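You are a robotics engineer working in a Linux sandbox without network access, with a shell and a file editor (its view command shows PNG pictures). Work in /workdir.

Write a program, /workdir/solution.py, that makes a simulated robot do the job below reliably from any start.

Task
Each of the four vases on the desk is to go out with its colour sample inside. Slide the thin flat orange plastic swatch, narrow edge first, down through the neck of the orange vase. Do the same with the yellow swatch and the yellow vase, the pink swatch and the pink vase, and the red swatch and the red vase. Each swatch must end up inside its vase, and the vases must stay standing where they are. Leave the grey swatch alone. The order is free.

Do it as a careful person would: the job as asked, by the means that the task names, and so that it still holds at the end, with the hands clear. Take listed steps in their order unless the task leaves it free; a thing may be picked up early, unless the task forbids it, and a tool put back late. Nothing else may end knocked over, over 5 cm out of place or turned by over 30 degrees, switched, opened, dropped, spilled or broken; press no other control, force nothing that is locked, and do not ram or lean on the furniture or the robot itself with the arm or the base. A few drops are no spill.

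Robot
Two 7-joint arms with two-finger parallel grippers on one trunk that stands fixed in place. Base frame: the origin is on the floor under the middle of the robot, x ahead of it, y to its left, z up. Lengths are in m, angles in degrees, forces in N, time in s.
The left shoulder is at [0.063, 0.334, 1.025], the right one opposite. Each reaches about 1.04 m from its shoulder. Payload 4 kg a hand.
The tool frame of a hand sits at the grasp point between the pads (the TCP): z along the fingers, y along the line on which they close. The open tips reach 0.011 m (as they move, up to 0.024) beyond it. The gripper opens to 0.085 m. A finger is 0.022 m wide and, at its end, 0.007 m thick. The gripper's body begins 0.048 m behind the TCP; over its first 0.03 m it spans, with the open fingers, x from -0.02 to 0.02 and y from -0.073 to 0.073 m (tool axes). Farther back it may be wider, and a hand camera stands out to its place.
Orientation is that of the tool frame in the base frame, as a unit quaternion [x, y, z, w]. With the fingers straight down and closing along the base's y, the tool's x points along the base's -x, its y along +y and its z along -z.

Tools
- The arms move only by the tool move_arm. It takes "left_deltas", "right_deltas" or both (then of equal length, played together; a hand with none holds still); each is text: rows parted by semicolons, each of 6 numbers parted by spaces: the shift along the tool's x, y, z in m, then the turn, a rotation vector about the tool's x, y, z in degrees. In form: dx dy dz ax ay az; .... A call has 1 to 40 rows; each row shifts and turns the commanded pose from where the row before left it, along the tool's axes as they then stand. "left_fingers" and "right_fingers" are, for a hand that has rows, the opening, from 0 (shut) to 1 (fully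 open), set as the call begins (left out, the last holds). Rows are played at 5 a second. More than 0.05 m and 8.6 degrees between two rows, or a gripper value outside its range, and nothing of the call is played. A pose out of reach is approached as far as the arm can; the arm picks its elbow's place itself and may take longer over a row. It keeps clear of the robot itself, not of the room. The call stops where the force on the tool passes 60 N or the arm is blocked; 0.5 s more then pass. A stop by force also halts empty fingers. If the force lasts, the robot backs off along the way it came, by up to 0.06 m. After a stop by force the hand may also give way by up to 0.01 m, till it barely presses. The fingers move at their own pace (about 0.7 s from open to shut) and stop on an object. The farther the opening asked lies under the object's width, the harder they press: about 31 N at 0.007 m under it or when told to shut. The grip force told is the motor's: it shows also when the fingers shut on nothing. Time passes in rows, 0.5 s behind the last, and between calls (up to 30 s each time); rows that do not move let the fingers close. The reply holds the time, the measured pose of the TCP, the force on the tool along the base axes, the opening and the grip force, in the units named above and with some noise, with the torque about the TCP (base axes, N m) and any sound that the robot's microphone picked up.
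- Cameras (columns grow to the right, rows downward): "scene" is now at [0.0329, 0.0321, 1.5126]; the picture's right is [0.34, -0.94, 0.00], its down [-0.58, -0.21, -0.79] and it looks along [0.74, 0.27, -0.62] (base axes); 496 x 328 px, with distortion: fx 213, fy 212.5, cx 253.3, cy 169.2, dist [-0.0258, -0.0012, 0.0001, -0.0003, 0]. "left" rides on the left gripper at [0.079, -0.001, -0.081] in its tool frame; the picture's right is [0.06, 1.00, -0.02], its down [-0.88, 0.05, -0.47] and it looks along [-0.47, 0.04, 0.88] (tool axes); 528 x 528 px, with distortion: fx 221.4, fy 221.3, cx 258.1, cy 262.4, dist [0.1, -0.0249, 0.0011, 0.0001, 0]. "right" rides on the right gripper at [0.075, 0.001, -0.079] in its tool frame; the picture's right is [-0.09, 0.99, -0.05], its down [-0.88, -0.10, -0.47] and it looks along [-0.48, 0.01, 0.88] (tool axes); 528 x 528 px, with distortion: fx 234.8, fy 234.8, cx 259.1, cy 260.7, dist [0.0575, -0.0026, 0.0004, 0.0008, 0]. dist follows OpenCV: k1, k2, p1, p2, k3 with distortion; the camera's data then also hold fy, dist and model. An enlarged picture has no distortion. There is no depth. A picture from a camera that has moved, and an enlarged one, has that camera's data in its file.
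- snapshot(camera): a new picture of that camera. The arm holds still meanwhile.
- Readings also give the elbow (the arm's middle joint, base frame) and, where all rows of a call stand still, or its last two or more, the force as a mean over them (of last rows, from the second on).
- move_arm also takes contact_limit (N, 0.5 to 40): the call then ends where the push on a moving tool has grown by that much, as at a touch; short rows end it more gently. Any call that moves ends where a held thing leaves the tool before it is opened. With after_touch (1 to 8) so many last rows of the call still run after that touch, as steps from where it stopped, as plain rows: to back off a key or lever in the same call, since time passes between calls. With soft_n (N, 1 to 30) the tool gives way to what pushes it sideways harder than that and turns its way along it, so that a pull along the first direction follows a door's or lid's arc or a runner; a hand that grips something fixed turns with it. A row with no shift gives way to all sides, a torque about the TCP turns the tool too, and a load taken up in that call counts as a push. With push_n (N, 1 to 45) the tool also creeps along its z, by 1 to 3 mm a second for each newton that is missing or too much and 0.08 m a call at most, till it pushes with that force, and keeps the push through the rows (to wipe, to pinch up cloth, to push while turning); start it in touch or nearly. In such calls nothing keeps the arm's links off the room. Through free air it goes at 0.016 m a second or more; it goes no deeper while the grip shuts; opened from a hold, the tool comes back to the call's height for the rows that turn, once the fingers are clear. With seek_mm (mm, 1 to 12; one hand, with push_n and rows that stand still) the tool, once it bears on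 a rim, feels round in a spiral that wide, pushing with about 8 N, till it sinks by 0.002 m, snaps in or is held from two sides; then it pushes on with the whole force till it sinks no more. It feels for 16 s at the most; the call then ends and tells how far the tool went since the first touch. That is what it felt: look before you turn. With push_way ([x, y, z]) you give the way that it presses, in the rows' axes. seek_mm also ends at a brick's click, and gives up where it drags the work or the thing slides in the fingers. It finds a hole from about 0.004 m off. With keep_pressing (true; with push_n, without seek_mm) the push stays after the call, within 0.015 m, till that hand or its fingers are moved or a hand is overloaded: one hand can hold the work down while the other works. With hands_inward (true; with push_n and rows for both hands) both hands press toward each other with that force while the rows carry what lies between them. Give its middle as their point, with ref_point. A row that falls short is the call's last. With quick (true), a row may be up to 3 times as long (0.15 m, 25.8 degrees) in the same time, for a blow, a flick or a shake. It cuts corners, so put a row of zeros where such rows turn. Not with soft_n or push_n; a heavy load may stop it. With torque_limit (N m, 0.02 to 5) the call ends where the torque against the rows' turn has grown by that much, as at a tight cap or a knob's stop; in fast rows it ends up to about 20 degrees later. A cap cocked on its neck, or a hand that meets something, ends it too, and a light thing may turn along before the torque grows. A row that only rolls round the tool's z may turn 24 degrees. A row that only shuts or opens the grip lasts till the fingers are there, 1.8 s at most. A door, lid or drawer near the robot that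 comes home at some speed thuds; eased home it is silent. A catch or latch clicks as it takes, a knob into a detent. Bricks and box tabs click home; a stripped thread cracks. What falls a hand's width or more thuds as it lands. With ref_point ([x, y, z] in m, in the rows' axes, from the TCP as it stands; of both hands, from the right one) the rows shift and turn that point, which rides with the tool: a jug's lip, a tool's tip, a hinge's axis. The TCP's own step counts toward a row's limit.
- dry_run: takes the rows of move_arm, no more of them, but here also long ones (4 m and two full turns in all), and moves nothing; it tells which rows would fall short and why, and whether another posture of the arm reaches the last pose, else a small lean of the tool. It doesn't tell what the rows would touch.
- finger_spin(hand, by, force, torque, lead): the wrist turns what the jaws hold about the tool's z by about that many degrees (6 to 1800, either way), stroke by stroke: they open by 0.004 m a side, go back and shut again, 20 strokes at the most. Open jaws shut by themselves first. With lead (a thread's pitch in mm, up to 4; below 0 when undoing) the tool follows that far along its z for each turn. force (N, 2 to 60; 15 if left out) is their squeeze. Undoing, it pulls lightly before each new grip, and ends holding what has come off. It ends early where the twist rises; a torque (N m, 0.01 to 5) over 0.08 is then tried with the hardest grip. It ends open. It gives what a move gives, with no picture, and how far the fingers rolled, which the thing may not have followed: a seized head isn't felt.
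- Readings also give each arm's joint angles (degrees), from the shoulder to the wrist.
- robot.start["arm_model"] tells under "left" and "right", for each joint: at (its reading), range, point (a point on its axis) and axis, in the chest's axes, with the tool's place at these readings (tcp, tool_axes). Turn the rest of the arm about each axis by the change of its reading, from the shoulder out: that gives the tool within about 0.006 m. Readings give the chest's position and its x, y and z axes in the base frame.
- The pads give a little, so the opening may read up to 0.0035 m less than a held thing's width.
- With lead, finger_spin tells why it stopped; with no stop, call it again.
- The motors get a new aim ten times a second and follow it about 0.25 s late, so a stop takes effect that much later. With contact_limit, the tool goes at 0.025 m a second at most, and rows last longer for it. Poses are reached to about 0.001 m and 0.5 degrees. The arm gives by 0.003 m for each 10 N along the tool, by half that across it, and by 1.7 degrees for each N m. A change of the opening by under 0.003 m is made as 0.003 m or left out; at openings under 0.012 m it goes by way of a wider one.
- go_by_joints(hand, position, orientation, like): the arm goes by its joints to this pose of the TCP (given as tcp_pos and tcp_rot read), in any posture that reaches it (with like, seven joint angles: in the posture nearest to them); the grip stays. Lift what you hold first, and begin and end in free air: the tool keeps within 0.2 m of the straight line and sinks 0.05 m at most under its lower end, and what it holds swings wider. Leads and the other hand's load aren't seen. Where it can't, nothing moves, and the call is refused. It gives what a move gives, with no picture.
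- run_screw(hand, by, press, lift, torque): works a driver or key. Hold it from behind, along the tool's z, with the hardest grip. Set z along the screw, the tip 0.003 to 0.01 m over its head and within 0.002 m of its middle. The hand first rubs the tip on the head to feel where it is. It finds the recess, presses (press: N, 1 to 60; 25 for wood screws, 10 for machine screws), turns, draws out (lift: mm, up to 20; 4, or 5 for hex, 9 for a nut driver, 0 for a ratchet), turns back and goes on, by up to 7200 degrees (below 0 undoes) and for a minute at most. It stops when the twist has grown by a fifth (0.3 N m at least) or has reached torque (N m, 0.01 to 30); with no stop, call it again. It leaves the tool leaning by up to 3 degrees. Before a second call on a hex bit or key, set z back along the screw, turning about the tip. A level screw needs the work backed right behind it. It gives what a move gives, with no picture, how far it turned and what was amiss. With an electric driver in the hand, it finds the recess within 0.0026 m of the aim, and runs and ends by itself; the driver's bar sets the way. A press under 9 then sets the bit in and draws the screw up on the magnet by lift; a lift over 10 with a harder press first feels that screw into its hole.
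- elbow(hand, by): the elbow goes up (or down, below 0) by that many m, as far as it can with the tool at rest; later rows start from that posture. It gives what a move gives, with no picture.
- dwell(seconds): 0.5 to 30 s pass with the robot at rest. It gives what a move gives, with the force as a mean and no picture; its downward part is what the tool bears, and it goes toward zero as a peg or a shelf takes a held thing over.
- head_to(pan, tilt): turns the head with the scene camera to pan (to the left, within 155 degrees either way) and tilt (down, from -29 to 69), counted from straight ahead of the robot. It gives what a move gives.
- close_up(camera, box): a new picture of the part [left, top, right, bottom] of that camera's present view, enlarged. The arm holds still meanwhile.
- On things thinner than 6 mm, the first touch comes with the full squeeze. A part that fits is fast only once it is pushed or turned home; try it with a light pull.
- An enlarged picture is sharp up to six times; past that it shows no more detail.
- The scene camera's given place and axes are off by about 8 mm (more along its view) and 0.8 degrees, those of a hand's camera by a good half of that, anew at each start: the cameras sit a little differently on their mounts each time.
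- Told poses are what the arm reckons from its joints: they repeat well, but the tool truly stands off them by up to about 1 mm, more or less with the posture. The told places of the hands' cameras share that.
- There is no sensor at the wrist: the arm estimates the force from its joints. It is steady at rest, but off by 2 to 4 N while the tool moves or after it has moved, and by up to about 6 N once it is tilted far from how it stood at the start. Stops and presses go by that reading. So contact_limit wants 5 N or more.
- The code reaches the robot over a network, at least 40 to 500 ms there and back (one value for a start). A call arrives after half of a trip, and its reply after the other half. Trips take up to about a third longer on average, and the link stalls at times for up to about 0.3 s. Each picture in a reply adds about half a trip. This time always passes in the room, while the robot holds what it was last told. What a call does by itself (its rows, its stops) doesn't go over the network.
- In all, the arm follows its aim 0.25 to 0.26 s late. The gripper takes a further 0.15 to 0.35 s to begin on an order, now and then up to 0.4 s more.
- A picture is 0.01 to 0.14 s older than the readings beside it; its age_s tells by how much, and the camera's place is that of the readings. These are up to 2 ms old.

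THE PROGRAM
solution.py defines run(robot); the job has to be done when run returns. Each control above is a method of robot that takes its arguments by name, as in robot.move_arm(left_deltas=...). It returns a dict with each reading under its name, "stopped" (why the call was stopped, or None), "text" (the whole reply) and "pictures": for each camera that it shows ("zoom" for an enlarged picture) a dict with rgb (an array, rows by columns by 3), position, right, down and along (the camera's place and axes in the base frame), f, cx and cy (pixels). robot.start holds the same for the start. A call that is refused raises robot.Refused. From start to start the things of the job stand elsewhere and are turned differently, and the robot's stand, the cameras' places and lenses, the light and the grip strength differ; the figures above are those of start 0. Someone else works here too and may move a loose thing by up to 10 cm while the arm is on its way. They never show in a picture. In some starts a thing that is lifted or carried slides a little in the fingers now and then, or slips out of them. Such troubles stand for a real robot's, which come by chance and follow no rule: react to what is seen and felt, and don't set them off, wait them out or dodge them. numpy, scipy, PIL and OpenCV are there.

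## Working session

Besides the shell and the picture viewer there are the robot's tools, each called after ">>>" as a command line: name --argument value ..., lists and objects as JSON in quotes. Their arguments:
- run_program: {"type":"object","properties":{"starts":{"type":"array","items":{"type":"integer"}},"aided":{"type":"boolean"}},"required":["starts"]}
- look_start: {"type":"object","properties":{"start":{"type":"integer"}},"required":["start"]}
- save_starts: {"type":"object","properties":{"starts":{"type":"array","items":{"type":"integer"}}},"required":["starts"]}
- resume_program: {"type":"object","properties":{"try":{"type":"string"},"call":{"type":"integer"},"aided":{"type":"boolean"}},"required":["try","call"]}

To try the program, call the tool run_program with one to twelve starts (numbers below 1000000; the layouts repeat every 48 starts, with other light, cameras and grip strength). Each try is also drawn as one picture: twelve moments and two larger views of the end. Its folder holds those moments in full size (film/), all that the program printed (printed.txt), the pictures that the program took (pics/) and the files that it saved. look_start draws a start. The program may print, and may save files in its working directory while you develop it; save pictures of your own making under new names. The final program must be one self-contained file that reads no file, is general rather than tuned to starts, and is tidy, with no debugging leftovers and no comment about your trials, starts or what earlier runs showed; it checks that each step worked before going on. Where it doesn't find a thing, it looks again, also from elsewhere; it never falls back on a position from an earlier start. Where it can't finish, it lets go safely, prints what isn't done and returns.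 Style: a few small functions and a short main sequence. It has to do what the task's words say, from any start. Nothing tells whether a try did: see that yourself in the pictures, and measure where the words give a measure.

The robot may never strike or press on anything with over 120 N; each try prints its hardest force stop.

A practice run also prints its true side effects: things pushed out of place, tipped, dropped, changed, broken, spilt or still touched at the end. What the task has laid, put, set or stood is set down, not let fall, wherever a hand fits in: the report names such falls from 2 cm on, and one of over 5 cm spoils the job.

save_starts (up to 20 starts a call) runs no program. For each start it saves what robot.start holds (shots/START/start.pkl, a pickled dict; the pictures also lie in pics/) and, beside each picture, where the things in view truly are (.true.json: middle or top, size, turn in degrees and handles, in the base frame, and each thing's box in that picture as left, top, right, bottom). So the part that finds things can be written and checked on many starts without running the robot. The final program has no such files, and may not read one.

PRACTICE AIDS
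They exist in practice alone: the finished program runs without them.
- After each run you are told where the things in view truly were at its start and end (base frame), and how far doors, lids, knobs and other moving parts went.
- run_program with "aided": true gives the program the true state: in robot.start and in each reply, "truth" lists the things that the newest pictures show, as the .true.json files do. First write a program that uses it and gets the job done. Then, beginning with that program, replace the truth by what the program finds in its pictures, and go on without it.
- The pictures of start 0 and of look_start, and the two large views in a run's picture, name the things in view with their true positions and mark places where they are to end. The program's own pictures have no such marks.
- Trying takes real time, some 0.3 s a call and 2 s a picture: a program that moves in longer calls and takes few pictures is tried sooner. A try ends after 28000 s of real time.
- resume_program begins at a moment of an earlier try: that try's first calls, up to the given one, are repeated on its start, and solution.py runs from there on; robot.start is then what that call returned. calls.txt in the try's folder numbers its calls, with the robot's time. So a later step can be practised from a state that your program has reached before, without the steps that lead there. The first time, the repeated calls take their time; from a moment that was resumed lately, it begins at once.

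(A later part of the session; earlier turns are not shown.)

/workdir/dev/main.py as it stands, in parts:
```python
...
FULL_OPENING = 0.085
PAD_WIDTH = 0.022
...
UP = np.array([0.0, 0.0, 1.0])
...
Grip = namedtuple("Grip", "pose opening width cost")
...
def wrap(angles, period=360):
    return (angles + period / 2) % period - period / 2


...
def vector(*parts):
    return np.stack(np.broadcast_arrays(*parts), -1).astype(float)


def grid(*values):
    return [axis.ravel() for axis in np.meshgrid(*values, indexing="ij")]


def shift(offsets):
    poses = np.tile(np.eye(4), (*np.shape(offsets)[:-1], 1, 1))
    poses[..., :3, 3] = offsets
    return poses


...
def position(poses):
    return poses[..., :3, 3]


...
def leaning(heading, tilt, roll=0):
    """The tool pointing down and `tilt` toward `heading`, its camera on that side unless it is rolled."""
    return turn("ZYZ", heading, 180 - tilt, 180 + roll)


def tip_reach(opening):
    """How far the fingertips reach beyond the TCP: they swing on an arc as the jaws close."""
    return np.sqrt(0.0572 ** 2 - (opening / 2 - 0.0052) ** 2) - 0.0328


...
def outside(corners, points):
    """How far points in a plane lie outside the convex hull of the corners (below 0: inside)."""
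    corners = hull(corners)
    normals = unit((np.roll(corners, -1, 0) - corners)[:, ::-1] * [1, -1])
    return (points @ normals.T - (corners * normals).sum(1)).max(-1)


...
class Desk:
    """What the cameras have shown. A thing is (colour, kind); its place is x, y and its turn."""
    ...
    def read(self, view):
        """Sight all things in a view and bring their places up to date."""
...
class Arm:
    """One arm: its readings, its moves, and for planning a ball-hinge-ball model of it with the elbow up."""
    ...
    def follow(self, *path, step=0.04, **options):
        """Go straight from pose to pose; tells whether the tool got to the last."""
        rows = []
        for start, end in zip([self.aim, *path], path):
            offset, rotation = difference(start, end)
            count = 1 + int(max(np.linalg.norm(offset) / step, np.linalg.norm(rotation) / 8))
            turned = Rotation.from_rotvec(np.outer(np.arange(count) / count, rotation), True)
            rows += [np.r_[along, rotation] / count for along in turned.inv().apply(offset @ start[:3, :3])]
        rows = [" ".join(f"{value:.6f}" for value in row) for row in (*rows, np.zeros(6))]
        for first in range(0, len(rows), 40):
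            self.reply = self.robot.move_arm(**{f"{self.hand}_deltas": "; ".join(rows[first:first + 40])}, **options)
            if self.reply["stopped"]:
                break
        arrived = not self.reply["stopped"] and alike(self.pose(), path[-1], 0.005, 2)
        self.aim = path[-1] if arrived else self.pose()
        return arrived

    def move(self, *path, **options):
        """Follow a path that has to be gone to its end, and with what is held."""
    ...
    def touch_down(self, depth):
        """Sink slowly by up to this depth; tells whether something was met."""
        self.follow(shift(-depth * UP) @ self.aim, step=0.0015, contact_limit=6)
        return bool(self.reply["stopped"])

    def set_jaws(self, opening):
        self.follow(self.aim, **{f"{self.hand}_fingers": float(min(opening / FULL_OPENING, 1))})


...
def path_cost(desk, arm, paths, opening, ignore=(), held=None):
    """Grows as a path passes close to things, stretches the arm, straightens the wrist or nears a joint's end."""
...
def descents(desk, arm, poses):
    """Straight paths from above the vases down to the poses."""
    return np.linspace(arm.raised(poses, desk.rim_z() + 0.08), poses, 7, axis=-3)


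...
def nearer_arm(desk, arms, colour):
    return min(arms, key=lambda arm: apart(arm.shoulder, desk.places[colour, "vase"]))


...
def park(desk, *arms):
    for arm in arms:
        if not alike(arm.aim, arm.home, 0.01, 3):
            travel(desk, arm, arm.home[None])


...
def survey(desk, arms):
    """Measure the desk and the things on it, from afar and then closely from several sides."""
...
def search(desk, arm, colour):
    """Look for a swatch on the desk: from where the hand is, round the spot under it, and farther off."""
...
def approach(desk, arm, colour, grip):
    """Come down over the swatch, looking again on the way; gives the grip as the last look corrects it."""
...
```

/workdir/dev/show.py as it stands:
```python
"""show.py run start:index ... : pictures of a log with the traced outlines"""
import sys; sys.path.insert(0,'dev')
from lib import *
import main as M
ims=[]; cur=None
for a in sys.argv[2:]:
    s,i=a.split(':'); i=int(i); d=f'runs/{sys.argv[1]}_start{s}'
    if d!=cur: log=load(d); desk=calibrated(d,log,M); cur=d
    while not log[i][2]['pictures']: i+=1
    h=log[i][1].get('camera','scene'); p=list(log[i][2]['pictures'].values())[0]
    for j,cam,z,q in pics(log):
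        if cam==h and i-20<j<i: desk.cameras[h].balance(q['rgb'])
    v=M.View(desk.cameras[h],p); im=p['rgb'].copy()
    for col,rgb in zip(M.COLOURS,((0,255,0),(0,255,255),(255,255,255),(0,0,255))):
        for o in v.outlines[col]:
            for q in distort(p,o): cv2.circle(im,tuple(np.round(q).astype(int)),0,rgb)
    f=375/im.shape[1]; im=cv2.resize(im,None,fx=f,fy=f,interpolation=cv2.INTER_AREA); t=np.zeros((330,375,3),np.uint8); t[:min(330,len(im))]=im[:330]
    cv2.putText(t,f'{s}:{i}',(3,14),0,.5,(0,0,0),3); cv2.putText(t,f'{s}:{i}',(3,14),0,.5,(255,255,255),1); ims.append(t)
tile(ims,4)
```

>>> run_program --starts '[0,3,12,13,22,28]' --aided true

```text
start 0: the program ran to its end; ended at 475 s after 267 calls; force stops 0; side effects: none; picture: runs/010_start0/film.png
truly, at the start (base frame, m): colour swatch middle [0.832, -0.062, 0.8], turned -54.0 degrees; printed vase middle [0.734, -0.258, 0.867], turned 18.0 degrees; colour swatch middle [0.859, -0.34, 0.8], turned 102.0 degrees; printed vase middle [0.589, 0.023, 0.867], turned -42.0 degrees; colour swatch middle [0.798, 0.435, 0.803], turned -67.0 degrees; printed vase middle [0.637, 0.306, 0.867], turned 133.0 degrees; printed vase middle [0.643, 0.488, 0.867], turned 107.0 degrees
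truly, at the end (base frame, m): colour swatch middle [0.732, -0.247, 0.838], turned 114.0 degrees; printed vase middle [0.735, -0.257, 0.867], turned 18.0 degrees; colour swatch middle [0.594, 0.022, 0.839], turned -6.0 degrees; printed vase middle [0.59, 0.022, 0.867], turned -41.0 degrees; printed vase middle [0.636, 0.307, 0.867], turned 133.0 degrees; printed vase middle [0.643, 0.488, 0.867], turned 107.0 degrees
truly, parts that move: upper file drawer slides from 0 (shut) to 359 (open) mm: 0 at the start, 0 to 0 on the way, 0 at the end
                                                                                                                                                                                                                                                                                                                                                                                                                                                                                                                                                                                                                                                                                                                                                                                                                                                                                                                                                                                                                                                                                                                                                                                                                                                                                                                                                                                                                                                                                                                                                                                                                                                                                                                                                                                                                                                                                                                      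                                                                                                                                                                                                                                                                                                                                                                                                                                                                                                                                                                                                                                                                            .

start 3: the program ran to its end; ended at 533 s after 285 calls; force stops 0; side effects: none; picture: runs/010_start3/film.png
truly, at the start (base frame, m): colour swatch middle [0.847, -0.093, 0.773], turned 139.0 degrees; printed vase middle [0.735, -0.238, 0.836], turned -119.0 degrees; colour swatch middle [0.869, -0.29, 0.773], turned 60.0 degrees; printed vase middle [0.625, -0.031, 0.836], turned 48.0 degrees; colour swatch middle [0.882, 0.373, 0.776], turned 12.0 degrees; printed vase middle [0.745, 0.269, 0.836], turned -16.0 degrees; printed vase middle [0.748, 0.44, 0.836], turned -16.0 degrees
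truly, at the end (base frame, m): printed vase middle [0.734, -0.238, 0.836], turned -120.0 degrees; printed vase middle [0.625, -0.031, 0.836], turned 48.0 degrees; colour swatch middle [0.747, 0.267, 0.802], turned 152.0 degrees; printed vase middle [0.744, 0.267, 0.836], turned -15.0 degrees; colour swatch middle [0.742, 0.443, 0.81], turned -109.0 degrees; printed vase middle [0.75, 0.438, 0.836], turned -16.0 degrees
                                                                                                                                                                                                                                                                                                                                                                                                                                                                                                                                                                                                                                                                                                                                                                                                                                                                                                                                                                                                                                                                                                                                                                                                                                                                                                                                                                                                                                                                                                                                                                                                                                                                                                                                                                                                                                                                                                                                                                                                                                                     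                                                                                                                                                                                                                                                                                                                                                                                                                                                                                                                                             .

start 12: the program ran to its end; ended at 495 s after 249 calls; force stops 0; side effects: none; picture: runs/010_start12/film.png
truly, at the start (base frame, m): colour swatch middle [0.816, -0.281, 0.694], turned -65.0 degrees; printed vase middle [0.737, -0.355, 0.75], turned 102.0 degrees; colour swatch middle [0.836, -0.413, 0.694], turned -45.0 degrees; printed vase middle [0.723, -0.15, 0.75], turned 130.0 degrees; colour swatch middle [0.904, 0.212, 0.697], turned 88.0 degrees; printed vase middle [0.638, 0.114, 0.75], turned 66.0 degrees; colour swatch middle [0.887, 0.345, 0.697], turned 80.0 degrees; printed vase middle [0.785, 0.296, 0.75], turned 15.0 degrees
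truly, at the end (base frame, m): printed vase middle [0.736, -0.357, 0.75], turned 102.0 degrees; printed vase middle [0.723, -0.15, 0.75], turned 130.0 degrees; printed vase middle [0.636, 0.115, 0.75], turned 67.0 degrees; colour swatch middle [0.782, 0.295, 0.727], turned -31.0 degrees; printed vase middle [0.786, 0.296, 0.75], turned 15.0 degrees
truly, parts that move: filament printer door turns from 0 (shut) to 100 (open) degrees: 0 at the start, 0 to 0 on the way, 0 at the end
                                                                                                                                                                                                                                                                                                                                                                                                                                                                                                                                                                                                                                                                                                                                                                                                                                                                                                                                                                                                                                                                                                                                                                                                                                                                                                                                                                                                                                                                                                                                                                                                                                                                                                                                                                                                                                                                                                                                                                                    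                                                                                                                                                                                                                                                                                                                                                                                                                                                                                                                                                                                                              .

start 13: the program ran to its end; ended at 321 s after 153 calls; force stops 0; side effects: none; picture: runs/010_start13/film.png
truly, at the start (base frame, m): colour swatch middle [0.817, -0.265, 0.728], turned 3.0 degrees; printed vase middle [0.631, -0.377, 0.787], turned -174.0 degrees; colour swatch middle [0.773, -0.497, 0.728], turned -149.0 degrees; printed vase middle [0.598, -0.133, 0.787], turned -82.0 degrees; colour swatch middle [0.852, 0.231, 0.731], turned 12.0 degrees; printed vase middle [0.688, 0.106, 0.787], turned -161.0 degrees; colour swatch middle [0.838, 0.311, 0.731], turned -5.0 degrees; printed vase middle [0.695, 0.259, 0.787], turned 98.0 degrees
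truly, at the end (base frame, m): colour swatch middle [0.629, -0.375, 0.762], turned 90.0 degrees; printed vase middle [0.631, -0.377, 0.787], turned -174.0 degrees; colour swatch middle [0.595, -0.129, 0.754], turned 121.0 degrees; printed vase middle [0.597, -0.133, 0.787], turned -82.0 degrees; colour swatch middle [0.716, 0.149, 0.728], turned -50.0 degrees; printed vase middle [0.687, 0.105, 0.787], turned -161.0 degrees; colour swatch middle [0.698, 0.261, 0.754], turned -149.0 degrees; printed vase middle [0.695, 0.259, 0.787], turned 98.0 degrees
truly, parts that move: upper file drawer slides from 0 (shut) to 329 (open) mm: 0 at the start, 0 to 0 on the way, 0 at the end
                                                                                                                                                                                                                                                                                                                                                                                                                                                                                                                                                                                                                                                                                                                                                                                                                                                                                                                                                                                                                                                                                                                                                                                                                                                                                                                                                                                                                                                                                                                                                                                                                                                                                                                                                                            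                                                                                                                                                                                                                                                                                                                                                                                                                                                                                                                                                                                                                                                                                                                                                                                                                      .

start 22: the simulator could not run this start; take another

start 28: the program ran to its end; ended at 426 s after 225 calls; force stops 0; side effects: none; picture: runs/010_start28/film.png
truly, at the start (base frame, m): colour swatch middle [0.824, -0.262, 0.826], turned 88.0 degrees; printed vase middle [0.71, -0.425, 0.889], turned -136.0 degrees; colour swatch middle [0.835, -0.404, 0.826], turned -17.0 degrees; printed vase middle [0.656, -0.148, 0.889], turned 67.0 degrees; colour swatch middle [0.872, 0.164, 0.829], turned 104.0 degrees; printed vase middle [0.644, 0.131, 0.889], turned 79.0 degrees; colour swatch middle [0.891, 0.376, 0.829], turned 72.0 degrees; printed vase middle [0.761, 0.31, 0.889], turned -99.0 degrees
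truly, at the end (base frame, m): printed vase middle [0.71, -0.425, 0.889], turned -136.0 degrees; colour swatch middle [0.658, -0.145, 0.853], turned -135.0 degrees; printed vase middle [0.655, -0.148, 0.889], turned 67.0 degrees; printed vase middle [0.644, 0.131, 0.889], turned 79.0 degrees; colour swatch middle [0.755, 0.301, 0.861], turned 58.0 degrees; printed vase middle [0.761, 0.31, 0.889], turned -99.0 degrees
                                                                                                                                                                                                                                                                                                                                                                                                                                                                                                                                                                                                                                                                                                                                                                                                                                                                                                                                                                                                                                                                                                                                                                                                                                                                                                                                                                                                                                                                                                                                                                                                                                                                                                                                                                                                                                                                                                                                                                                                                                                      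                                                                                                                                                                                                                                                                                                                                                                                                                                                                                                                                            .
```

```bash
cd /workdir && for s in 0 3 12 13 28; do echo "== $s"; grep -v '^  #' runs/010_start$s/printed.txt | grep -v '^      ' | cut -c1-150; done; ls runs | grep 010
```

```text
== 0
PLAN pink left final [  0.796   0.436 113.189] cost 1.8 euler [-67. 155. 180.] w 0.032 open 0.048
  HELD pink tilt 25 [-0.4 -2.5 -3.9] [-0.5  9.1 -5.8]
PLAN red left final [ 0.773  0.565 15.551] cost 1.5 euler [ 16. 165. 180.] w 0.032 open 0.048
red: the swatch slipped out
PLAN red left shift [ 0.698  0.563 78.326] cost 10.4 euler [ 96. 165. 180.] w 0.032 open 0.057
red: the fingers missed the swatch
PLAN red left shift [ 0.704  0.563 78.772] cost 9.3 euler [ 79. 170. 180.] w 0.032 open 0.048
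PLAN red left final [ 0.789  0.419 26.384] cost 0.4 euler [ 26. 155. 180.] w 0.032 open 0.048
  HELD red tilt 25 [0.1 0.  0.6] [-0.  -1.3  0. ]
PLAN orange left shift [ 8.3000e-01 -5.9000e-02  1.2638e+02] cost 0.0 euler [-54. 145. 180.] w 0.032 open 0.048
orange: the swatch is not where it was
PLAN orange right final [ 7.39000e-01 -9.60000e-02  1.26446e+02] cost 0.4 euler [-54. 155. 180.] w 0.032 open 0.048
orange: the swatch slipped out
PLAN orange right final [ 0.741 -0.097 33.715] cost 0.4 euler [ 34. 155. 180.] w 0.032 open 0.048
  HELD orange tilt 25 [ 1.9 -0.1  0.1] [ 0.  -0.2 -0.2]
PLAN yellow right shift [  0.86   -0.34  102.389] cost 1.7 euler [ 12. 150. 180.] w 0.075 open 0.085
PLAN yellow right final [  0.889  -0.22  130.465] cost 1.8 euler [-50. 125. 180.] w 0.032 open 0.048
  HELD yellow tilt 55 [0.6 0.4 0. ] [-0.  -0.1  0.9]
All four swatches are in their vases.
== 3
PLAN pink left final [ 0.882  0.374 11.695] cost 0.7 euler [ 12. 160. 180.] w 0.03 open 0.046
  HELD pink tilt 20 [ 0.7 -0.3 -0.4] [-0.   0.9 -0.8]
PLAN red left shift [ 0.864  0.474 15.017] cost 2.3 euler [ -3. 155. 180.] w 0.03 open 0.055
red: the swatch slipped out
PLAN red left shift [0.865 0.48  9.483] cost 3.9 euler [ 27. 155. 180.] w 0.03 open 0.055
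red: the swatch slipped out
PLAN red left shift [ 0.869  0.471 11.98 ] cost 3.3 euler [ 12. 155. 180.] w 0.03 open 0.046
PLAN red left final [ 0.868  0.351 -0.098] cost 0.5 euler [ -0. 160. 180.] w 0.03 open 0.046
  HELD red tilt 20 [ 1.9  0.1 -0.6] [0.  1.3 0.2]
PLAN orange right final [ 8.47000e-01 -9.40000e-02  1.39387e+02] cost 0.8 euler [-41. 135. 180.] w 0.03 open 0.046
  HELD orange tilt 45 [3.3 0.1 0.4] [-0.  -1.   0.3]
PLAN yellow right final [ 0.87  -0.292 59.921] cost 0.5 euler [ 60. 140. 180.] w 0.03 open 0.046
yellow: the swatch slipped out
PLAN yellow right shift [ 0.871 -0.293 85.78 ] cost 1.5 euler [ 51. 145. 180.] w 0.03 open 0.068
yellow: the fingers missed the swatch
PLAN yellow right final [ 0.864 -0.288 64.036] cost 1.3 euler [ 64. 125. 180.] w 0.03 open 0.046
  HELD yellow tilt 55 [-3.   3.  14.5] [ -2.2 -35.5   6.8]
  HELD yellow tilt 55 [ 0.  -0.1 -0.9] [-0.   2.3 -0.2]
  HELD yellow tilt 55 [-4.7  3.  14.9] [ -2.4 -38.6   6.8]
yellow: the swatch could not be lined up with the vase
PLAN yellow right final [ 0.863 -0.287 63.911] cost 3.9 euler [ 64. 140. 180.] w 0.03 open 0.046
  HELD yellow tilt 40 [-0.7  0.1  0.3] [-0.  -0.7  0.2]
All four swatches are in their vases.
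== 12
PLAN pink left shift [ 0.904  0.214 88.114] cost 0.0 euler [ -2. 150. 180.] w 0.063 open 0.079
PLAN pink left final [ 0.784  0.123 49.579] cost 0.5 euler [ 50. 160. 180.] w 0.027 open 0.043
  HELD pink tilt 20 [-1.6 -0.1  1.2] [ 0.  -3.6 -0.4]
PLAN red left shift [ 0.888  0.35  79.776] cost 4.7 euler [-10. 160. 180.] w 0.063 open 0.079
red: the swatch slipped out
PLAN red left shift [  0.84    0.233 152.039] cost 6.0 euler [-10. 165. 180.] w 0.027 open 0.051
PLAN red left final [7.77000e-01 8.10000e-02 1.30498e+02] cost 0.5 euler [-50. 160. 180.] w 0.027 open 0.043
  HELD red tilt 20 [-1.3 -0.3  1.8] [ 0.  -5.2 -0.8]
  HELD red tilt 20 [ 0.2 -0.  -0.3] [-0.   0.7 -0.1]
PLAN orange right final [  0.818  -0.28  114.903] cost 1.4 euler [-65. 160. 180.] w 0.027 open 0.043
  HELD orange tilt 20 [12.  -0.5  0.3] [ 0.  -0.6 -0.9]
PLAN yellow right shift [  0.836  -0.413 134.496] cost 1.2 euler [-46. 160. 180.] w 0.027 open 0.043
PLAN yellow right final [  0.864  -0.293 180.007] cost 0.5 euler [  0. 160. 180.] w 0.027 open 0.043
  HELD yellow tilt 20 [-1.  -0.2 -1.8] [-0.   5.2 -0.5]
All four swatches are in their vases.
== 13
PLAN pink left final [ 0.854  0.231 11.957] cost 0.5 euler [ 12. 155. 180.] w 0.028 open 0.044
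pink: the swatch slipped out
pink: the swatch can't be gripped where it lies
pink: the swatch can't be gripped where it lies
pink: the swatch can't be gripped where it lies
PLAN red left final [  0.84    0.312 174.915] cost 0.5 euler [ -5. 160. 180.] w 0.028 open 0.044
red: things have moved
PLAN red left final [  0.868   0.255 175.887] cost 0.5 euler [ -4. 160. 180.] w 0.028 open 0.044
  HELD red tilt 20 [ 0.1 -0.1 -0. ] [-0.   0.1 -0.2]
PLAN orange right final [ 0.818 -0.266  2.692] cost 0.4 euler [  3. 155. 180.] w 0.028 open 0.044
  HELD orange tilt 25 [-0.4  0.  -0.9] [0.  2.5 0. ]
PLAN yellow right final [ 0.776 -0.499 29.943] cost 0.3 euler [ 30. 150. 180.] w 0.028 open 0.044
  HELD yellow tilt 30 [0.1 0.  0.8] [-0. -2.  0.]
pink: the swatch can't be gripped where it lies
pink: the swatch can't be gripped where it lies
pink: the swatch can't be gripped where it lies
pink: the swatch can't be gripped where it lies
pink: the swatch can't be gripped where it lies
pink: the swatch can't be gripped where it lies
pink: the swatch can't be gripped where it lies
pink: the swatch can't be gripped where it lies
pink: the swatch can't be gripped where it lies
pink: the swatch can't be gripped where it lies
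pink: the swatch can't be gripped where it lies
pink: the swatch can't be gripped where it lies
Not in their vases: pink
== 28
PLAN pink left shift [  0.872   0.164 104.054] cost 0.1 euler [ 14. 145. 180.] w 0.07 open 0.085
PLAN pink left final [ 0.844  0.071 24.112] cost 0.3 euler [ 24. 150. 180.] w 0.03 open 0.046
  HELD pink tilt 30 [0.1 0.3 0.5] [-0.  -1.1  0.7]
PLAN red left shift [ 0.891  0.377 72.252] cost 0.5 euler [-18. 150. 180.] w 0.07 open 0.085
PLAN red left final [ 0.891  0.255 50.128] cost 1.0 euler [ 50. 130. 180.] w 0.03 open 0.046
  HELD red tilt 50 [0.4 0.2 1.5] [-0.  -3.6  0.4]
PLAN orange right shift [ 0.824 -0.263 88.038] cost 0.1 euler [ -2. 150. 180.] w 0.07 open 0.085
PLAN orange right final [ 0.825 -0.264 50.032] cost 0.3 euler [ 50. 150. 180.] w 0.03 open 0.046
  HELD orange tilt 30 [ 0.4 -0.   0.2] [ 0.  -0.6 -0.1]
PLAN yellow right final [  0.835  -0.406 162.905] cost 5.0 euler [-17. 165. 180.] w 0.03 open 0.046
  HELD yellow tilt 15 [ 0.   0.1 -0.2] [0.  0.5 0.2]
All four swatches are in their vases.
010_start0
010_start12
010_start13
010_start28
010_start3
```

View /workdir/runs/010_start13/film.png

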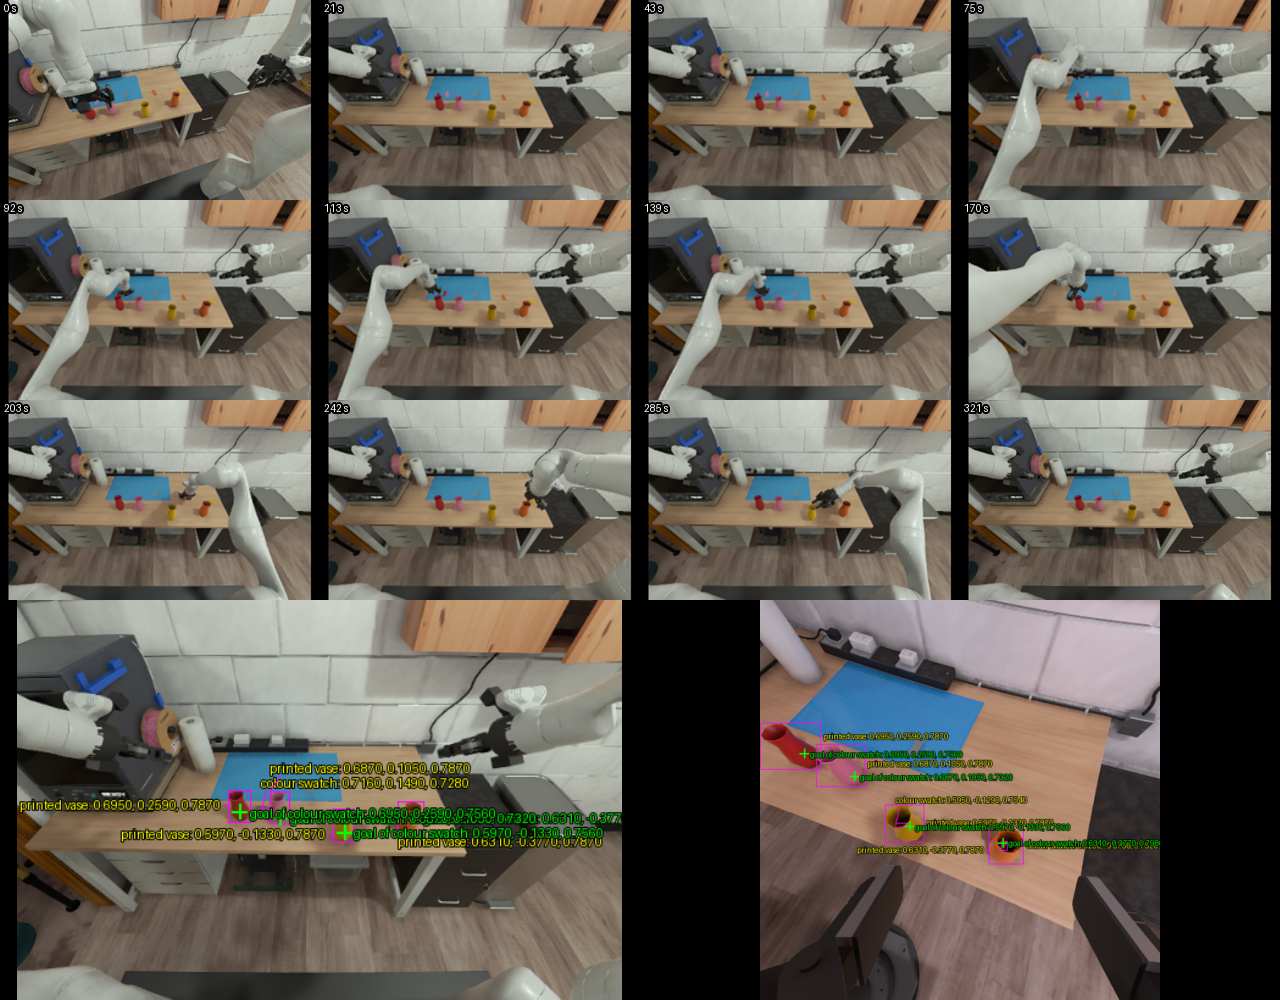

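```bash
cd /workdir && cat > dev/ctx.py <<'EOF'
"""ctx.py run start regex before : log lines before matches"""
import sys,re
L=open(f'runs/{sys.argv[1]}_start{sys.argv[2]}/printed.txt').read().split('\n')
for i,l in enumerate(L):
    if re.search(sys.argv[3],l):
        for x in L[max(0,i-int(sys.argv[4])):i+1]: print(re.sub(r' +',' ',x.replace('move_arm','').replace(', ',','))[:190])
        print()
EOF
python3 dev/ctx.py 010 3 "slipped|missed" 4; python3 dev/ctx.py 010 0 "slipped|missed" 4;  python3 dev/ctx.py 010 3 "HELD yellow" 1 | grep '#' | cut -c1-20; python3 dev/ctx.py 010 12 "HELD" 1 | grep '#'| cut -c1-20; python3 dev/ctx.py 010 0 "HELD pink" 1 | grep '#'| cut -c1-20
```

```text
 #68 t=154.2 l [0.884,0.4765,0.803] [-15 74 -12 28 5 55 16] w 0.0304 F [-3.0,-0.2,3.2] n 2 
 #71 t=157.8 l [0.8813,0.4761,0.823] [-15 72 -12 28 5 56 16] w 0.022 F [-0.8,-0.3,0.4] n 32 stopped in row 2 (left hand): the held thing left the tool; the commanded pose is now the measured
 #72 t=159.8 l [0.8482,0.4693,0.9825] [-15 60 -12 27 4 70 15] w 0.0216 F [-2.2,0.0,0.0] n 6 
 #73 t=161.7 l [0.8482,0.4691,0.9819] [-15 60 -12 27 4 70 15] w 0.0851 F [-2.3,0.0,-0.1] n 2 
red: the swatch slipped out

 #88 t=185.1 l [0.8849,0.4823,0.8034] [ -7 74 2 26 8 57 -24] w 0.0304 F [0.3,-0.9,2.5] n 2 
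 #91 t=188.4 l [0.8844,0.4749,0.8114] [ -7 73 1 27 8 56 -23] w 0.0187 F [-1.5,-1.1,-0.6] n 14 stopped in row 2 (left hand): the held thing left the tool; the commanded pose is now the measur
 #92 t=190.3 l [0.8473,0.4705,0.9821] [ -7 59 1 27 8 70 -21] w 0.0216 F [-1.0,0.6,-0.1] n 6 
 #93 t=192.0 l [0.8473,0.4704,0.9822] [ -7 59 1 27 8 70 -21] w 0.0847 F [-1.6,0.7,-0.5] n 2 
red: the swatch slipped out

 #198 t=376.5 r [0.8549,-0.3164,0.7961] [-18 79 -24 27 -16 65 81] w 0.0299 F [-1.6,1.5,2.1] n 2 
 #199 t=378.4 r [0.832,-0.3118,0.9744] [-17 65 -24 26 -15 77 71] w 0.0187 F [-2.2,1.7,1.5] n 6 stopped in row 5 (right hand): the held thing left the tool; the commanded pose is now the meas
 #200 t=379.4 r [0.8293,-0.3113,0.9817] [-18 64 -24 26 -15 77 71] w 0.0216 F [-0.7,1.2,1.9] n 2 
 #201 t=381.3 r [0.8289,-0.311,0.9817] [-18 64 -24 27 -15 77 71] w 0.0851 F [-1.3,2.6,2.2] n 2 
yellow: the swatch slipped out

 #215 t=403.2 r [0.8676,-0.2948,0.7968] [-13 75 -20 34 -13 56 68] w 0.068 F [-1.3,1.8,2.1] n 2 
 #216 t=405.2 r [0.8683,-0.2958,0.8018] [-14 75 -21 33 -13 56 68] w 0.0216 F [-0.5,0.1,2.8] n 2 stopped in row 1 (right hand): the held thing left the tool; the commanded pose is now the mea
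 #217 t=407.1 r [0.8496,-0.2928,0.9814] [-12 63 -20 27 -12 72 59] w 0.0216 F [-0.9,1.5,2.2] n 6 
 #218 t=409.0 r [0.8495,-0.293,0.9814] [-12 63 -20 26 -12 72 59] w 0.0851 F [-1.0,1.4,1.5] n 2 
yellow: the fingers missed the swatch

 #69 t=143.2 l [0.7533,0.5556,1.0162] [-13 53 22 31 -20 82 8] w 0.0319 F [0.3,-1.1,0.5] n 6 
 #70 t=144.8 l [0.7195,0.5481,1.0599] [-18 50 21 30 -27 91 -13] w 0.0207 F [-0.9,1.3,-0.4] n 25 stopped in row 6 (left hand): the held thing left the tool; the commanded pose is now the meas
 #71 t=146.3 l [0.7196,0.5481,1.0597] [-18 50 21 30 -27 91 -13] w 0.0241 F [-0.4,1.0,-0.4] n 2 
 #72 t=148.1 l [0.7196,0.548,1.0597] [-18 50 21 30 -27 91 -13] w 0.0851 F [-0.5,1.0,-0.4] n 2 
red: the swatch slipped out

 #86 t=167.6 l [0.7029,0.5883,0.8249] [ -4 66 37 45 -20 72 -71] w 0.0571 F [-0.4,-1.4,-0.9] n 2 
 #87 t=169.2 l [0.7039,0.5881,0.8274] [ -4 66 37 44 -20 73 -71] w 0.0232 F [-0.9,0.0,4.1] n 2 
 #88 t=171.0 l [0.6811,0.5825,1.016] [ -8 56 38 27 -17 97 -70] w 0.0232 F [0.9,-0.1,0.4] n 6 
 #89 t=172.8 l [0.6809,0.5829,1.0157] [ -8 56 38 27 -17 97 -70] w 0.0851 F [0.9,0.1,-0.3] n 2 
red: the fingers missed the swatch

 #172 t=312.7 r [0.7275,-0.0791,0.8238] [ 38 68 24 38 3 72 -84] w 0.0316 F [-0.5,-2.0,0.2] n 2 
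 #173 t=314.6 r [0.7029,-0.0939,1.0157] [ 36 56 24 28 4 92 -77] w 0.0224 F [-1.1,-1.5,0.4] n 6 stopped in row 6 (right hand): the held thing left the tool; the commanded pose is now the meas
 #174 t=315.6 r [0.703,-0.0938,1.0158] [ 36 56 24 28 4 93 -77] w 0.0224 F [-0.8,-1.3,0.5] n 2 
 #175 t=317.6 r [0.703,-0.0938,1.0158] [ 36 56 24 28 4 93 -77] w 0.0851 F [-0.8,-1.3,0.6] n 2 
orange: the swatch slipped out

 #235 t=437.8 r [0.6
 #238 t=442.8 r [0.6
 #241 t=447.6 r [0.6
 #266 t=497.4 r [0.6
 #60 t=143.8 l [0.64
 #136 t=276.6 l [0.7
 #140 t=288.1 l [0.7
 #174 t=353.5 r [0.6
 #230 t=456.9 r [0.6
 #37 t=92.4 l [0.613
```

```bash
cd /workdir && OMP_NUM_THREADS=1 python3 dev/show.py 010 3:70 3:90 3:237 3:240 3:243 12:138 12:176 0:39 0:80 3:209 13:41 12:62
```

```text
(no output)
```

View /tmp/m.png

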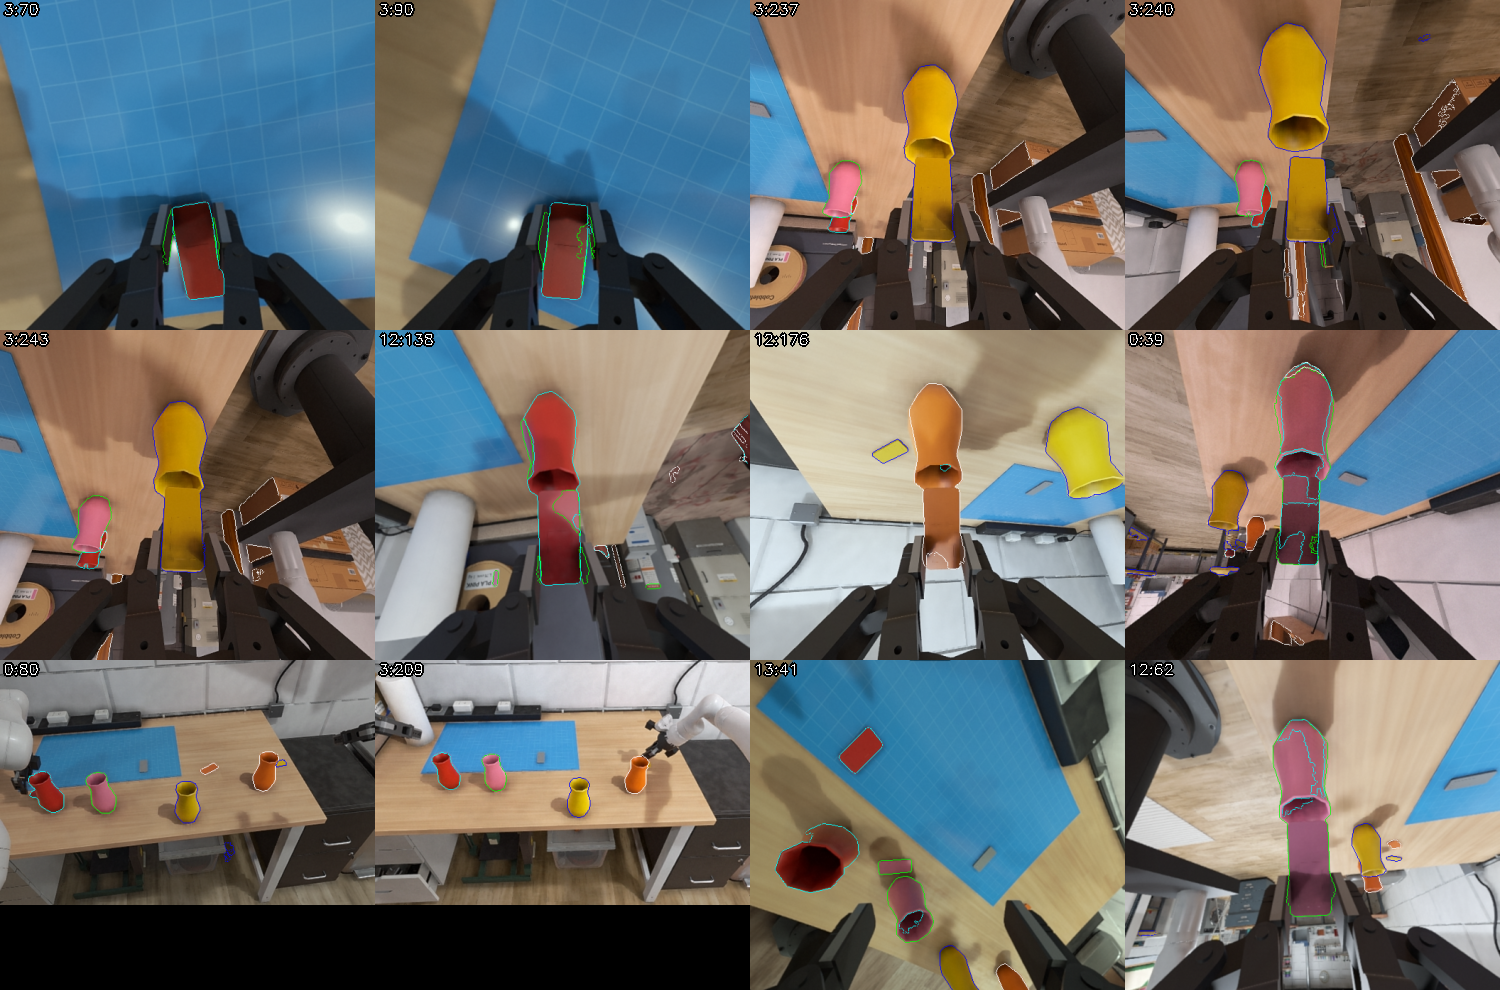

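```bash
cd /workdir && cat > dev/t8.py <<'EOF'

def run(robot):
    desk, arms = Desk(robot), [Arm(robot, "left"), Arm(robot, "right")]
    survey(desk, arms)
    for colour, tilts in (("pink", (15, 20, 25)), ("red", (35, 40, 45)), ("orange", (15, 20, 25)), ("yellow", (35, 40, 45))):
        sw = (colour, "swatch"); arm = nearer_arm(desk, arms, colour); place = desk.places[sw].copy()
        park(desk, *(a for a in arms if a is not arm))
        heading, tilt, way = grid(np.arange(-60, 61, 15), tilts, np.radians(np.arange(0, 360, 45)))
        poses = shift(np.r_[place[:2], desk.z + 0.005]) @ leaning(heading, tilt) @ shift(vector(PAD_WIDTH / 2, 0, -tip_reach(0)))
        off = vector(np.cos(way), np.sin(way), 0) * 0.04
        cost = path_cost(desk, arm, np.concatenate([descents(desk, arm, poses), descents(desk, arm, shift(off) @ poses)], 1), 0.0, [sw])
        cost += 10 * (abs(outside(desk.mat, place[:2] + off[:, :2])) < 0.035) + np.random.rand(len(cost))
        k = np.argmin(cost)
        if np.isinf(cost[k]): print('DRAG none', colour); continue
        try:
            grip = approach(desk, arm, colour, Grip(poses[k], 0.0, 0.0, 0))
            place = desk.places[sw].copy()
            arm.move(shift(0.008 * UP) @ grip.pose)
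            arm.touch_down(0.03)
            p = shift((position(arm.aim - grip.pose)[2] - 0.002) * UP) @ grip.pose
            arm.follow(p)
            arm.follow(shift(off[k]) @ p, step=0.005)
            arm.follow(shift(0.02 * UP) @ arm.aim)
        except Setback as e: print(e)
        arm.set_jaws(0.04)
        arm.follow(descents(desk, arm, arm.aim)[0]); arm.set_jaws(FULL_OPENING)
        search(desk, arm, colour)
        print('DRAG', colour, heading[k], tilt[k], np.round(off[k, :2] * 1e3), np.round(wrap(desk.places[sw] - place, 180) * [1e3, 1e3, 1]))
    park(desk, *arms)
EOF
cat dev/main.py dev/t8.py dev/rec.py > solution.py
```

```text
(no output)
```

>>> run_program --starts '[14,1,2,4,5]' --aided true

```text
start 14: the program ran to its end; ended at 156 s after 74 calls; force stops 0; side effects: none; picture: runs/011_start14/film.png
truly, at the start (base frame, m): colour swatch middle [0.829, -0.15, 0.815], turned 7.0 degrees; printed vase middle [0.732, -0.241, 0.887], turned -83.0 degrees; colour swatch middle [0.794, -0.332, 0.815], turned -36.0 degrees; printed vase middle [0.603, -0.011, 0.887], turned -103.0 degrees; colour swatch middle [0.829, 0.395, 0.818], turned -179.0 degrees; printed vase middle [0.678, 0.272, 0.887], turned -12.0 degrees; colour swatch middle [0.808, 0.496, 0.818], turned -111.0 degrees; printed vase middle [0.703, 0.489, 0.887], turned 77.0 degrees
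truly, at the end (base frame, m): colour swatch middle [0.797, -0.123, 0.815], turned 7.0 degrees; printed vase middle [0.732, -0.241, 0.887], turned -83.0 degrees; colour swatch middle [0.832, -0.33, 0.815], turned -35.0 degrees; printed vase middle [0.603, -0.011, 0.887], turned -103.0 degrees; colour swatch middle [0.846, 0.318, 0.818], turned -178.0 degrees; printed vase middle [0.678, 0.272, 0.887], turned -12.0 degrees; colour swatch middle [0.808, 0.496, 0.818], turned -111.0 degrees; printed vase middle [0.703, 0.489, 0.887], turned 77.0 degrees
                                                                                                                                                                                                                                                                                                                                                                                                                                                                                                                                                                                                                                                                                                                                                                                                                                                                                                                                                                                                                                                                                                                                                                                                                                                                                                                                                                                                                                                                                                                                                                                                                                                                                                                                                                                                                                                                                                               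                                                                                                                                                                                                                                                                                                                                                                                                                                                                                                                                                                                                                                                                                   .

start 1: the program ran to its end; ended at 204 s after 100 calls; force stops 0; side effects: none; picture: runs/011_start1/film.png
truly, at the start (base frame, m): colour swatch middle [0.801, -0.183, 0.81], turned -167.0 degrees; printed vase middle [0.647, -0.247, 0.879], turned -6.0 degrees; colour swatch middle [0.767, -0.282, 0.81], turned -141.0 degrees; printed vase middle [0.68, -0.043, 0.879], turned -102.0 degrees; colour swatch middle [0.809, 0.389, 0.813], turned -83.0 degrees; printed vase middle [0.621, 0.28, 0.879], turned 153.0 degrees; colour swatch middle [0.771, 0.547, 0.813], turned 152.0 degrees; printed vase middle [0.638, 0.448, 0.879], turned -16.0 degrees
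truly, at the end (base frame, m): colour swatch middle [0.841, -0.184, 0.81], turned -167.0 degrees; printed vase middle [0.647, -0.247, 0.879], turned -6.0 degrees; colour swatch middle [0.806, -0.281, 0.81], turned -141.0 degrees; printed vase middle [0.68, -0.043, 0.879], turned -102.0 degrees; colour swatch middle [0.832, 0.412, 0.813], turned -83.0 degrees; printed vase middle [0.621, 0.28, 0.879], turned 153.0 degrees; colour swatch middle [0.795, 0.524, 0.813], turned 152.0 degrees; printed vase middle [0.638, 0.448, 0.879], turned -16.0 degrees
                                                                                                                                                                                                                                                                                                                                                                                                                                                                                                                                                                                                                                                                                                                                                                                                                                                                                                                                                                                                                                                                                                                                                                                                                                                                                                                                                                                                                                                                                                                                                                                                                                                                                                                                                                                                                                                                                                                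                                                                                                                                                                                                                                                                                                                                                                                                                                                                                                                                                                                                                                                                                  .

start 2: the program ran to its end; ended at 183 s after 86 calls; force stops 0; side effects: none; picture: runs/011_start2/film.png
truly, at the start (base frame, m): colour swatch middle [0.812, -0.203, 0.713], turned 157.0 degrees; printed vase middle [0.709, -0.353, 0.77], turned 10.0 degrees; colour swatch middle [0.811, -0.448, 0.713], turned -172.0 degrees; printed vase middle [0.59, -0.089, 0.77], turned -178.0 degrees; colour swatch middle [0.879, 0.215, 0.716], turned -99.0 degrees; printed vase middle [0.725, 0.125, 0.77], turned 4.0 degrees; colour swatch middle [0.859, 0.307, 0.716], turned 176.0 degrees; printed vase middle [0.731, 0.276, 0.77], turned -170.0 degrees
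truly, at the end (base frame, m): colour swatch middle [0.781, -0.23, 0.713], turned 157.0 degrees; printed vase middle [0.709, -0.353, 0.77], turned 10.0 degrees; colour swatch middle [0.811, -0.448, 0.713], turned -172.0 degrees; printed vase middle [0.59, -0.089, 0.77], turned -178.0 degrees; colour swatch middle [0.879, 0.215, 0.716], turned -99.0 degrees; printed vase middle [0.725, 0.125, 0.77], turned 4.0 degrees; colour swatch middle [0.859, 0.307, 0.716], turned 176.0 degrees; printed vase middle [0.731, 0.276, 0.77], turned -170.0 degrees
                                                                                                                                                                                                                                                                                                                                                                                                                                                                                                                                                                                                                                                                                                                                                                                                                                                                                                                                                                                                                                                                                                                                                                                                                                                                                                                                                                                                                                                                                                                                                                                                                                                                                                                                                                                                                                                                                                                    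                                                                                                                                                                                                                                                                                                                                                                                                                                                                                                                                                                                                                                                                              .

start 4: the program ran to its end; ended at 133 s after 60 calls; force stops 0; side effects: none; picture: runs/011_start4/film.png
truly, at the start (base frame, m): colour swatch middle [0.835, -0.215, 0.695], turned 5.0 degrees; printed vase middle [0.734, -0.308, 0.754], turned -82.0 degrees; colour swatch middle [0.828, -0.392, 0.695], turned 62.0 degrees; printed vase middle [0.615, -0.099, 0.754], turned -149.0 degrees; colour swatch middle [0.886, 0.252, 0.698], turned 86.0 degrees; printed vase middle [0.734, 0.158, 0.754], turned 14.0 degrees; colour swatch middle [0.855, 0.33, 0.698], turned -177.0 degrees; printed vase middle [0.747, 0.329, 0.754], turned 82.0 degrees
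truly, at the end (base frame, m): colour swatch middle [0.918, -0.222, 0.695], turned 5.0 degrees; printed vase middle [0.734, -0.308, 0.754], turned -82.0 degrees; colour swatch middle [0.828, -0.392, 0.695], turned 62.0 degrees; printed vase middle [0.615, -0.099, 0.754], turned -149.0 degrees; colour swatch middle [0.886, 0.252, 0.698], turned 86.0 degrees; printed vase middle [0.734, 0.158, 0.754], turned 14.0 degrees; colour swatch middle [0.855, 0.33, 0.698], turned -177.0 degrees; printed vase middle [0.747, 0.329, 0.754], turned 82.0 degrees
                                                                                                                                                                                                                                                                                                                                                                                                                                                                                                                                                                                                                                                                                                                                                                                                                                                                                                                                                                                                                                                                                                                                                                                                                                                                                                                                                                                                                                                                                                                                                                                                                                                                                                                                                                                                                                                                                                                   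                                                                                                                                                                                                                                                                                                                                                                                                                                                                                                                                                                                                                                                                               .

start 5: the program ran to its end; ended at 130 s after 60 calls; force stops 0; side effects: none; picture: runs/011_start5/film.png
truly, at the start (base frame, m): colour swatch middle [0.848, -0.313, 0.712], turned 175.0 degrees; printed vase middle [0.698, -0.38, 0.774], turned -83.0 degrees; colour swatch middle [0.801, -0.421, 0.712], turned 36.0 degrees; printed vase middle [0.688, -0.173, 0.774], turned -152.0 degrees; colour swatch middle [0.899, 0.21, 0.715], turned 3.0 degrees; printed vase middle [0.749, 0.091, 0.774], turned 5.0 degrees; colour swatch middle [0.883, 0.265, 0.715], turned -17.0 degrees; printed vase middle [0.775, 0.286, 0.774], turned 161.0 degrees
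truly, at the end (base frame, m): colour swatch middle [0.848, -0.313, 0.712], turned 175.0 degrees; printed vase middle [0.698, -0.38, 0.774], turned -83.0 degrees; colour swatch middle [0.801, -0.421, 0.712], turned 36.0 degrees; printed vase middle [0.688, -0.173, 0.774], turned -152.0 degrees; colour swatch middle [0.901, 0.118, 0.715], turned -2.0 degrees; printed vase middle [0.749, 0.091, 0.774], turned 5.0 degrees; colour swatch middle [0.883, 0.265, 0.715], turned -17.0 degrees; printed vase middle [0.775, 0.286, 0.774], turned 161.0 degrees
                                                                                                                                                                                                                                                                                                                                                                                                                                                                                                                                                                                                                                                                                                                                                                                                                                                                                                                                                                                                                                                                                                                                                                                                                                                                                                                                                                                                                                                                                                                                                                                                                                                                                                                                                                                                                                                                                                                  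                                                                                                                                                                                                                                                                                                                                                                                                                                                                                                                                                                                                                                                                                .
```

```bash
cd /workdir && for d in runs/011_*; do echo "== $d"; grep -v '^  #' $d/printed.txt | grep -v '^      ' | cut -c1-150; done; python3 dev/ctx.py 011 14 "DRAG" 8 | head -20
```

```text
== runs/011_start1
DRAG pink 45 20 [28. 28.] [24. 23.  0.]
DRAG red -30 35 [ 28. -28.] [ 25. -24.   0.]
DRAG orange 30 20 [40.  0.] [40. -0. -1.]
DRAG yellow 60 45 [40.  0.] [39.  1.  0.]
== runs/011_start14
things have moved
DRAG pink 30 25 [28. 28.] [ 17. -77.   0.]
DRAG none red
DRAG orange 15 15 [-28.  28.] [-31.  27.  -0.]
DRAG yellow 60 45 [40.  0.] [38.  1. -0.]
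== runs/011_start2
DRAG pink 0 25 [-28. -28.] [0. 0. 0.]
the swatch is not where it was
DRAG red -30 35 [28. 28.] [ 1.  0. -1.]
DRAG orange 30 20 [-28. -28.] [-30. -27.  -0.]
the swatch is not where it was
DRAG yellow 60 45 [ 0. 40.] [ 0.  0. -0.]
== runs/011_start4
the swatch is not where it was
DRAG pink -30 25 [-28. -28.] [-0.  0. -0.]
DRAG none red
things have moved
DRAG orange -15 20 [ 0. 40.] [83. -7. -0.]
the swatch is not where it was
DRAG yellow 45 35 [40.  0.] [ 0.  0. -0.]
== runs/011_start5
things have moved
DRAG pink -15 25 [ -0. -40.] [  2. -93.  -5.]
DRAG none red
the swatch is not where it was
DRAG orange -30 25 [ 0. 40.] [ 1. -0. -0.]
the swatch is not where it was
DRAG yellow 60 45 [-28. -28.] [-0.  0. -0.]
 #22 t=62.9 r [0.4993,-0.3501,1.1809] [-17 -9 3 107 -34 50 53] w 0.0851 F [2.0,-1.5,1.3] n 13 
 #23 t=75.2 l [0.8248,0.3923,1.0408] [ 4 54 16 28 -2 77 -27] w 0.0851 F [0.1,0.1,-0.3] n 13 
 #26 t=79.2 l [0.8247,0.3926,1.0411] [ 4 54 16 28 -2 77 -27] w 0.0 F [-0.5,0.0,-1.0] n 2 
 #27 t=81.4 l [0.8293,0.3925,0.8787] [ 6 58 16 50 -1 51 -29] w 0.0 F [0.1,0.7,-1.7] n 8 
things have moved
 #30 t=84.3 l [0.8293,0.3927,0.8788] [ 6 58 16 50 -1 51 -29] w 0.04 F [0.0,0.8,-1.5] n 2 
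 #31 t=86.2 l [0.824,0.3933,1.041] [ 4 54 15 28 -2 76 -27] w 0.04 F [0.2,0.9,-0.4] n 6 
 #32 t=87.8 l [0.8238,0.3933,1.0415] [ 4 54 15 28 -2 76 -27] w 0.0851 F [0.0,0.8,-1.1] n 2 
DRAG pink 30 25 [28. 28.] [ 17. -77. 0.]

 #23 t=75.2 l [0.8248,0.3923,1.0408] [ 4 54 16 28 -2 77 -27] w 0.0851 F [0.1,0.1,-0.3] n 13 
 #26 t=79.2 l [0.8247,0.3926,1.0411] [ 4 54 16 28 -2 77 -27] w 0.0 F [-0.5,0.0,-1.0] n 2 
 #27 t=81.4 l [0.8293,0.3925,0.8787] [ 6 58 16 50 -1 51 -29] w 0.0 F [0.1,0.7,-1.7] n 8 
things have moved
 #30 t=84.3 l [0.8293,0.3927,0.8788] [ 6 58 16 50 -1 51 -29] w 0.04 F [0.0,0.8,-1.5] n 2 
 #31 t=86.2 l [0.824,0.3933,1.041] [ 4 54 15 28 -2 76 -27] w 0.04 F [0.2,0.9,-0.4] n 6 
 #32 t=87.8 l [0.8238,0.3933,1.0415] [ 4 54 15 28 -2 76 -27] w 0.0851 F [0.0,0.8,-1.1] n 2 
DRAG pink 30 25 [28. 28.] [ 17. -77. 0.]
DRAG none red
```

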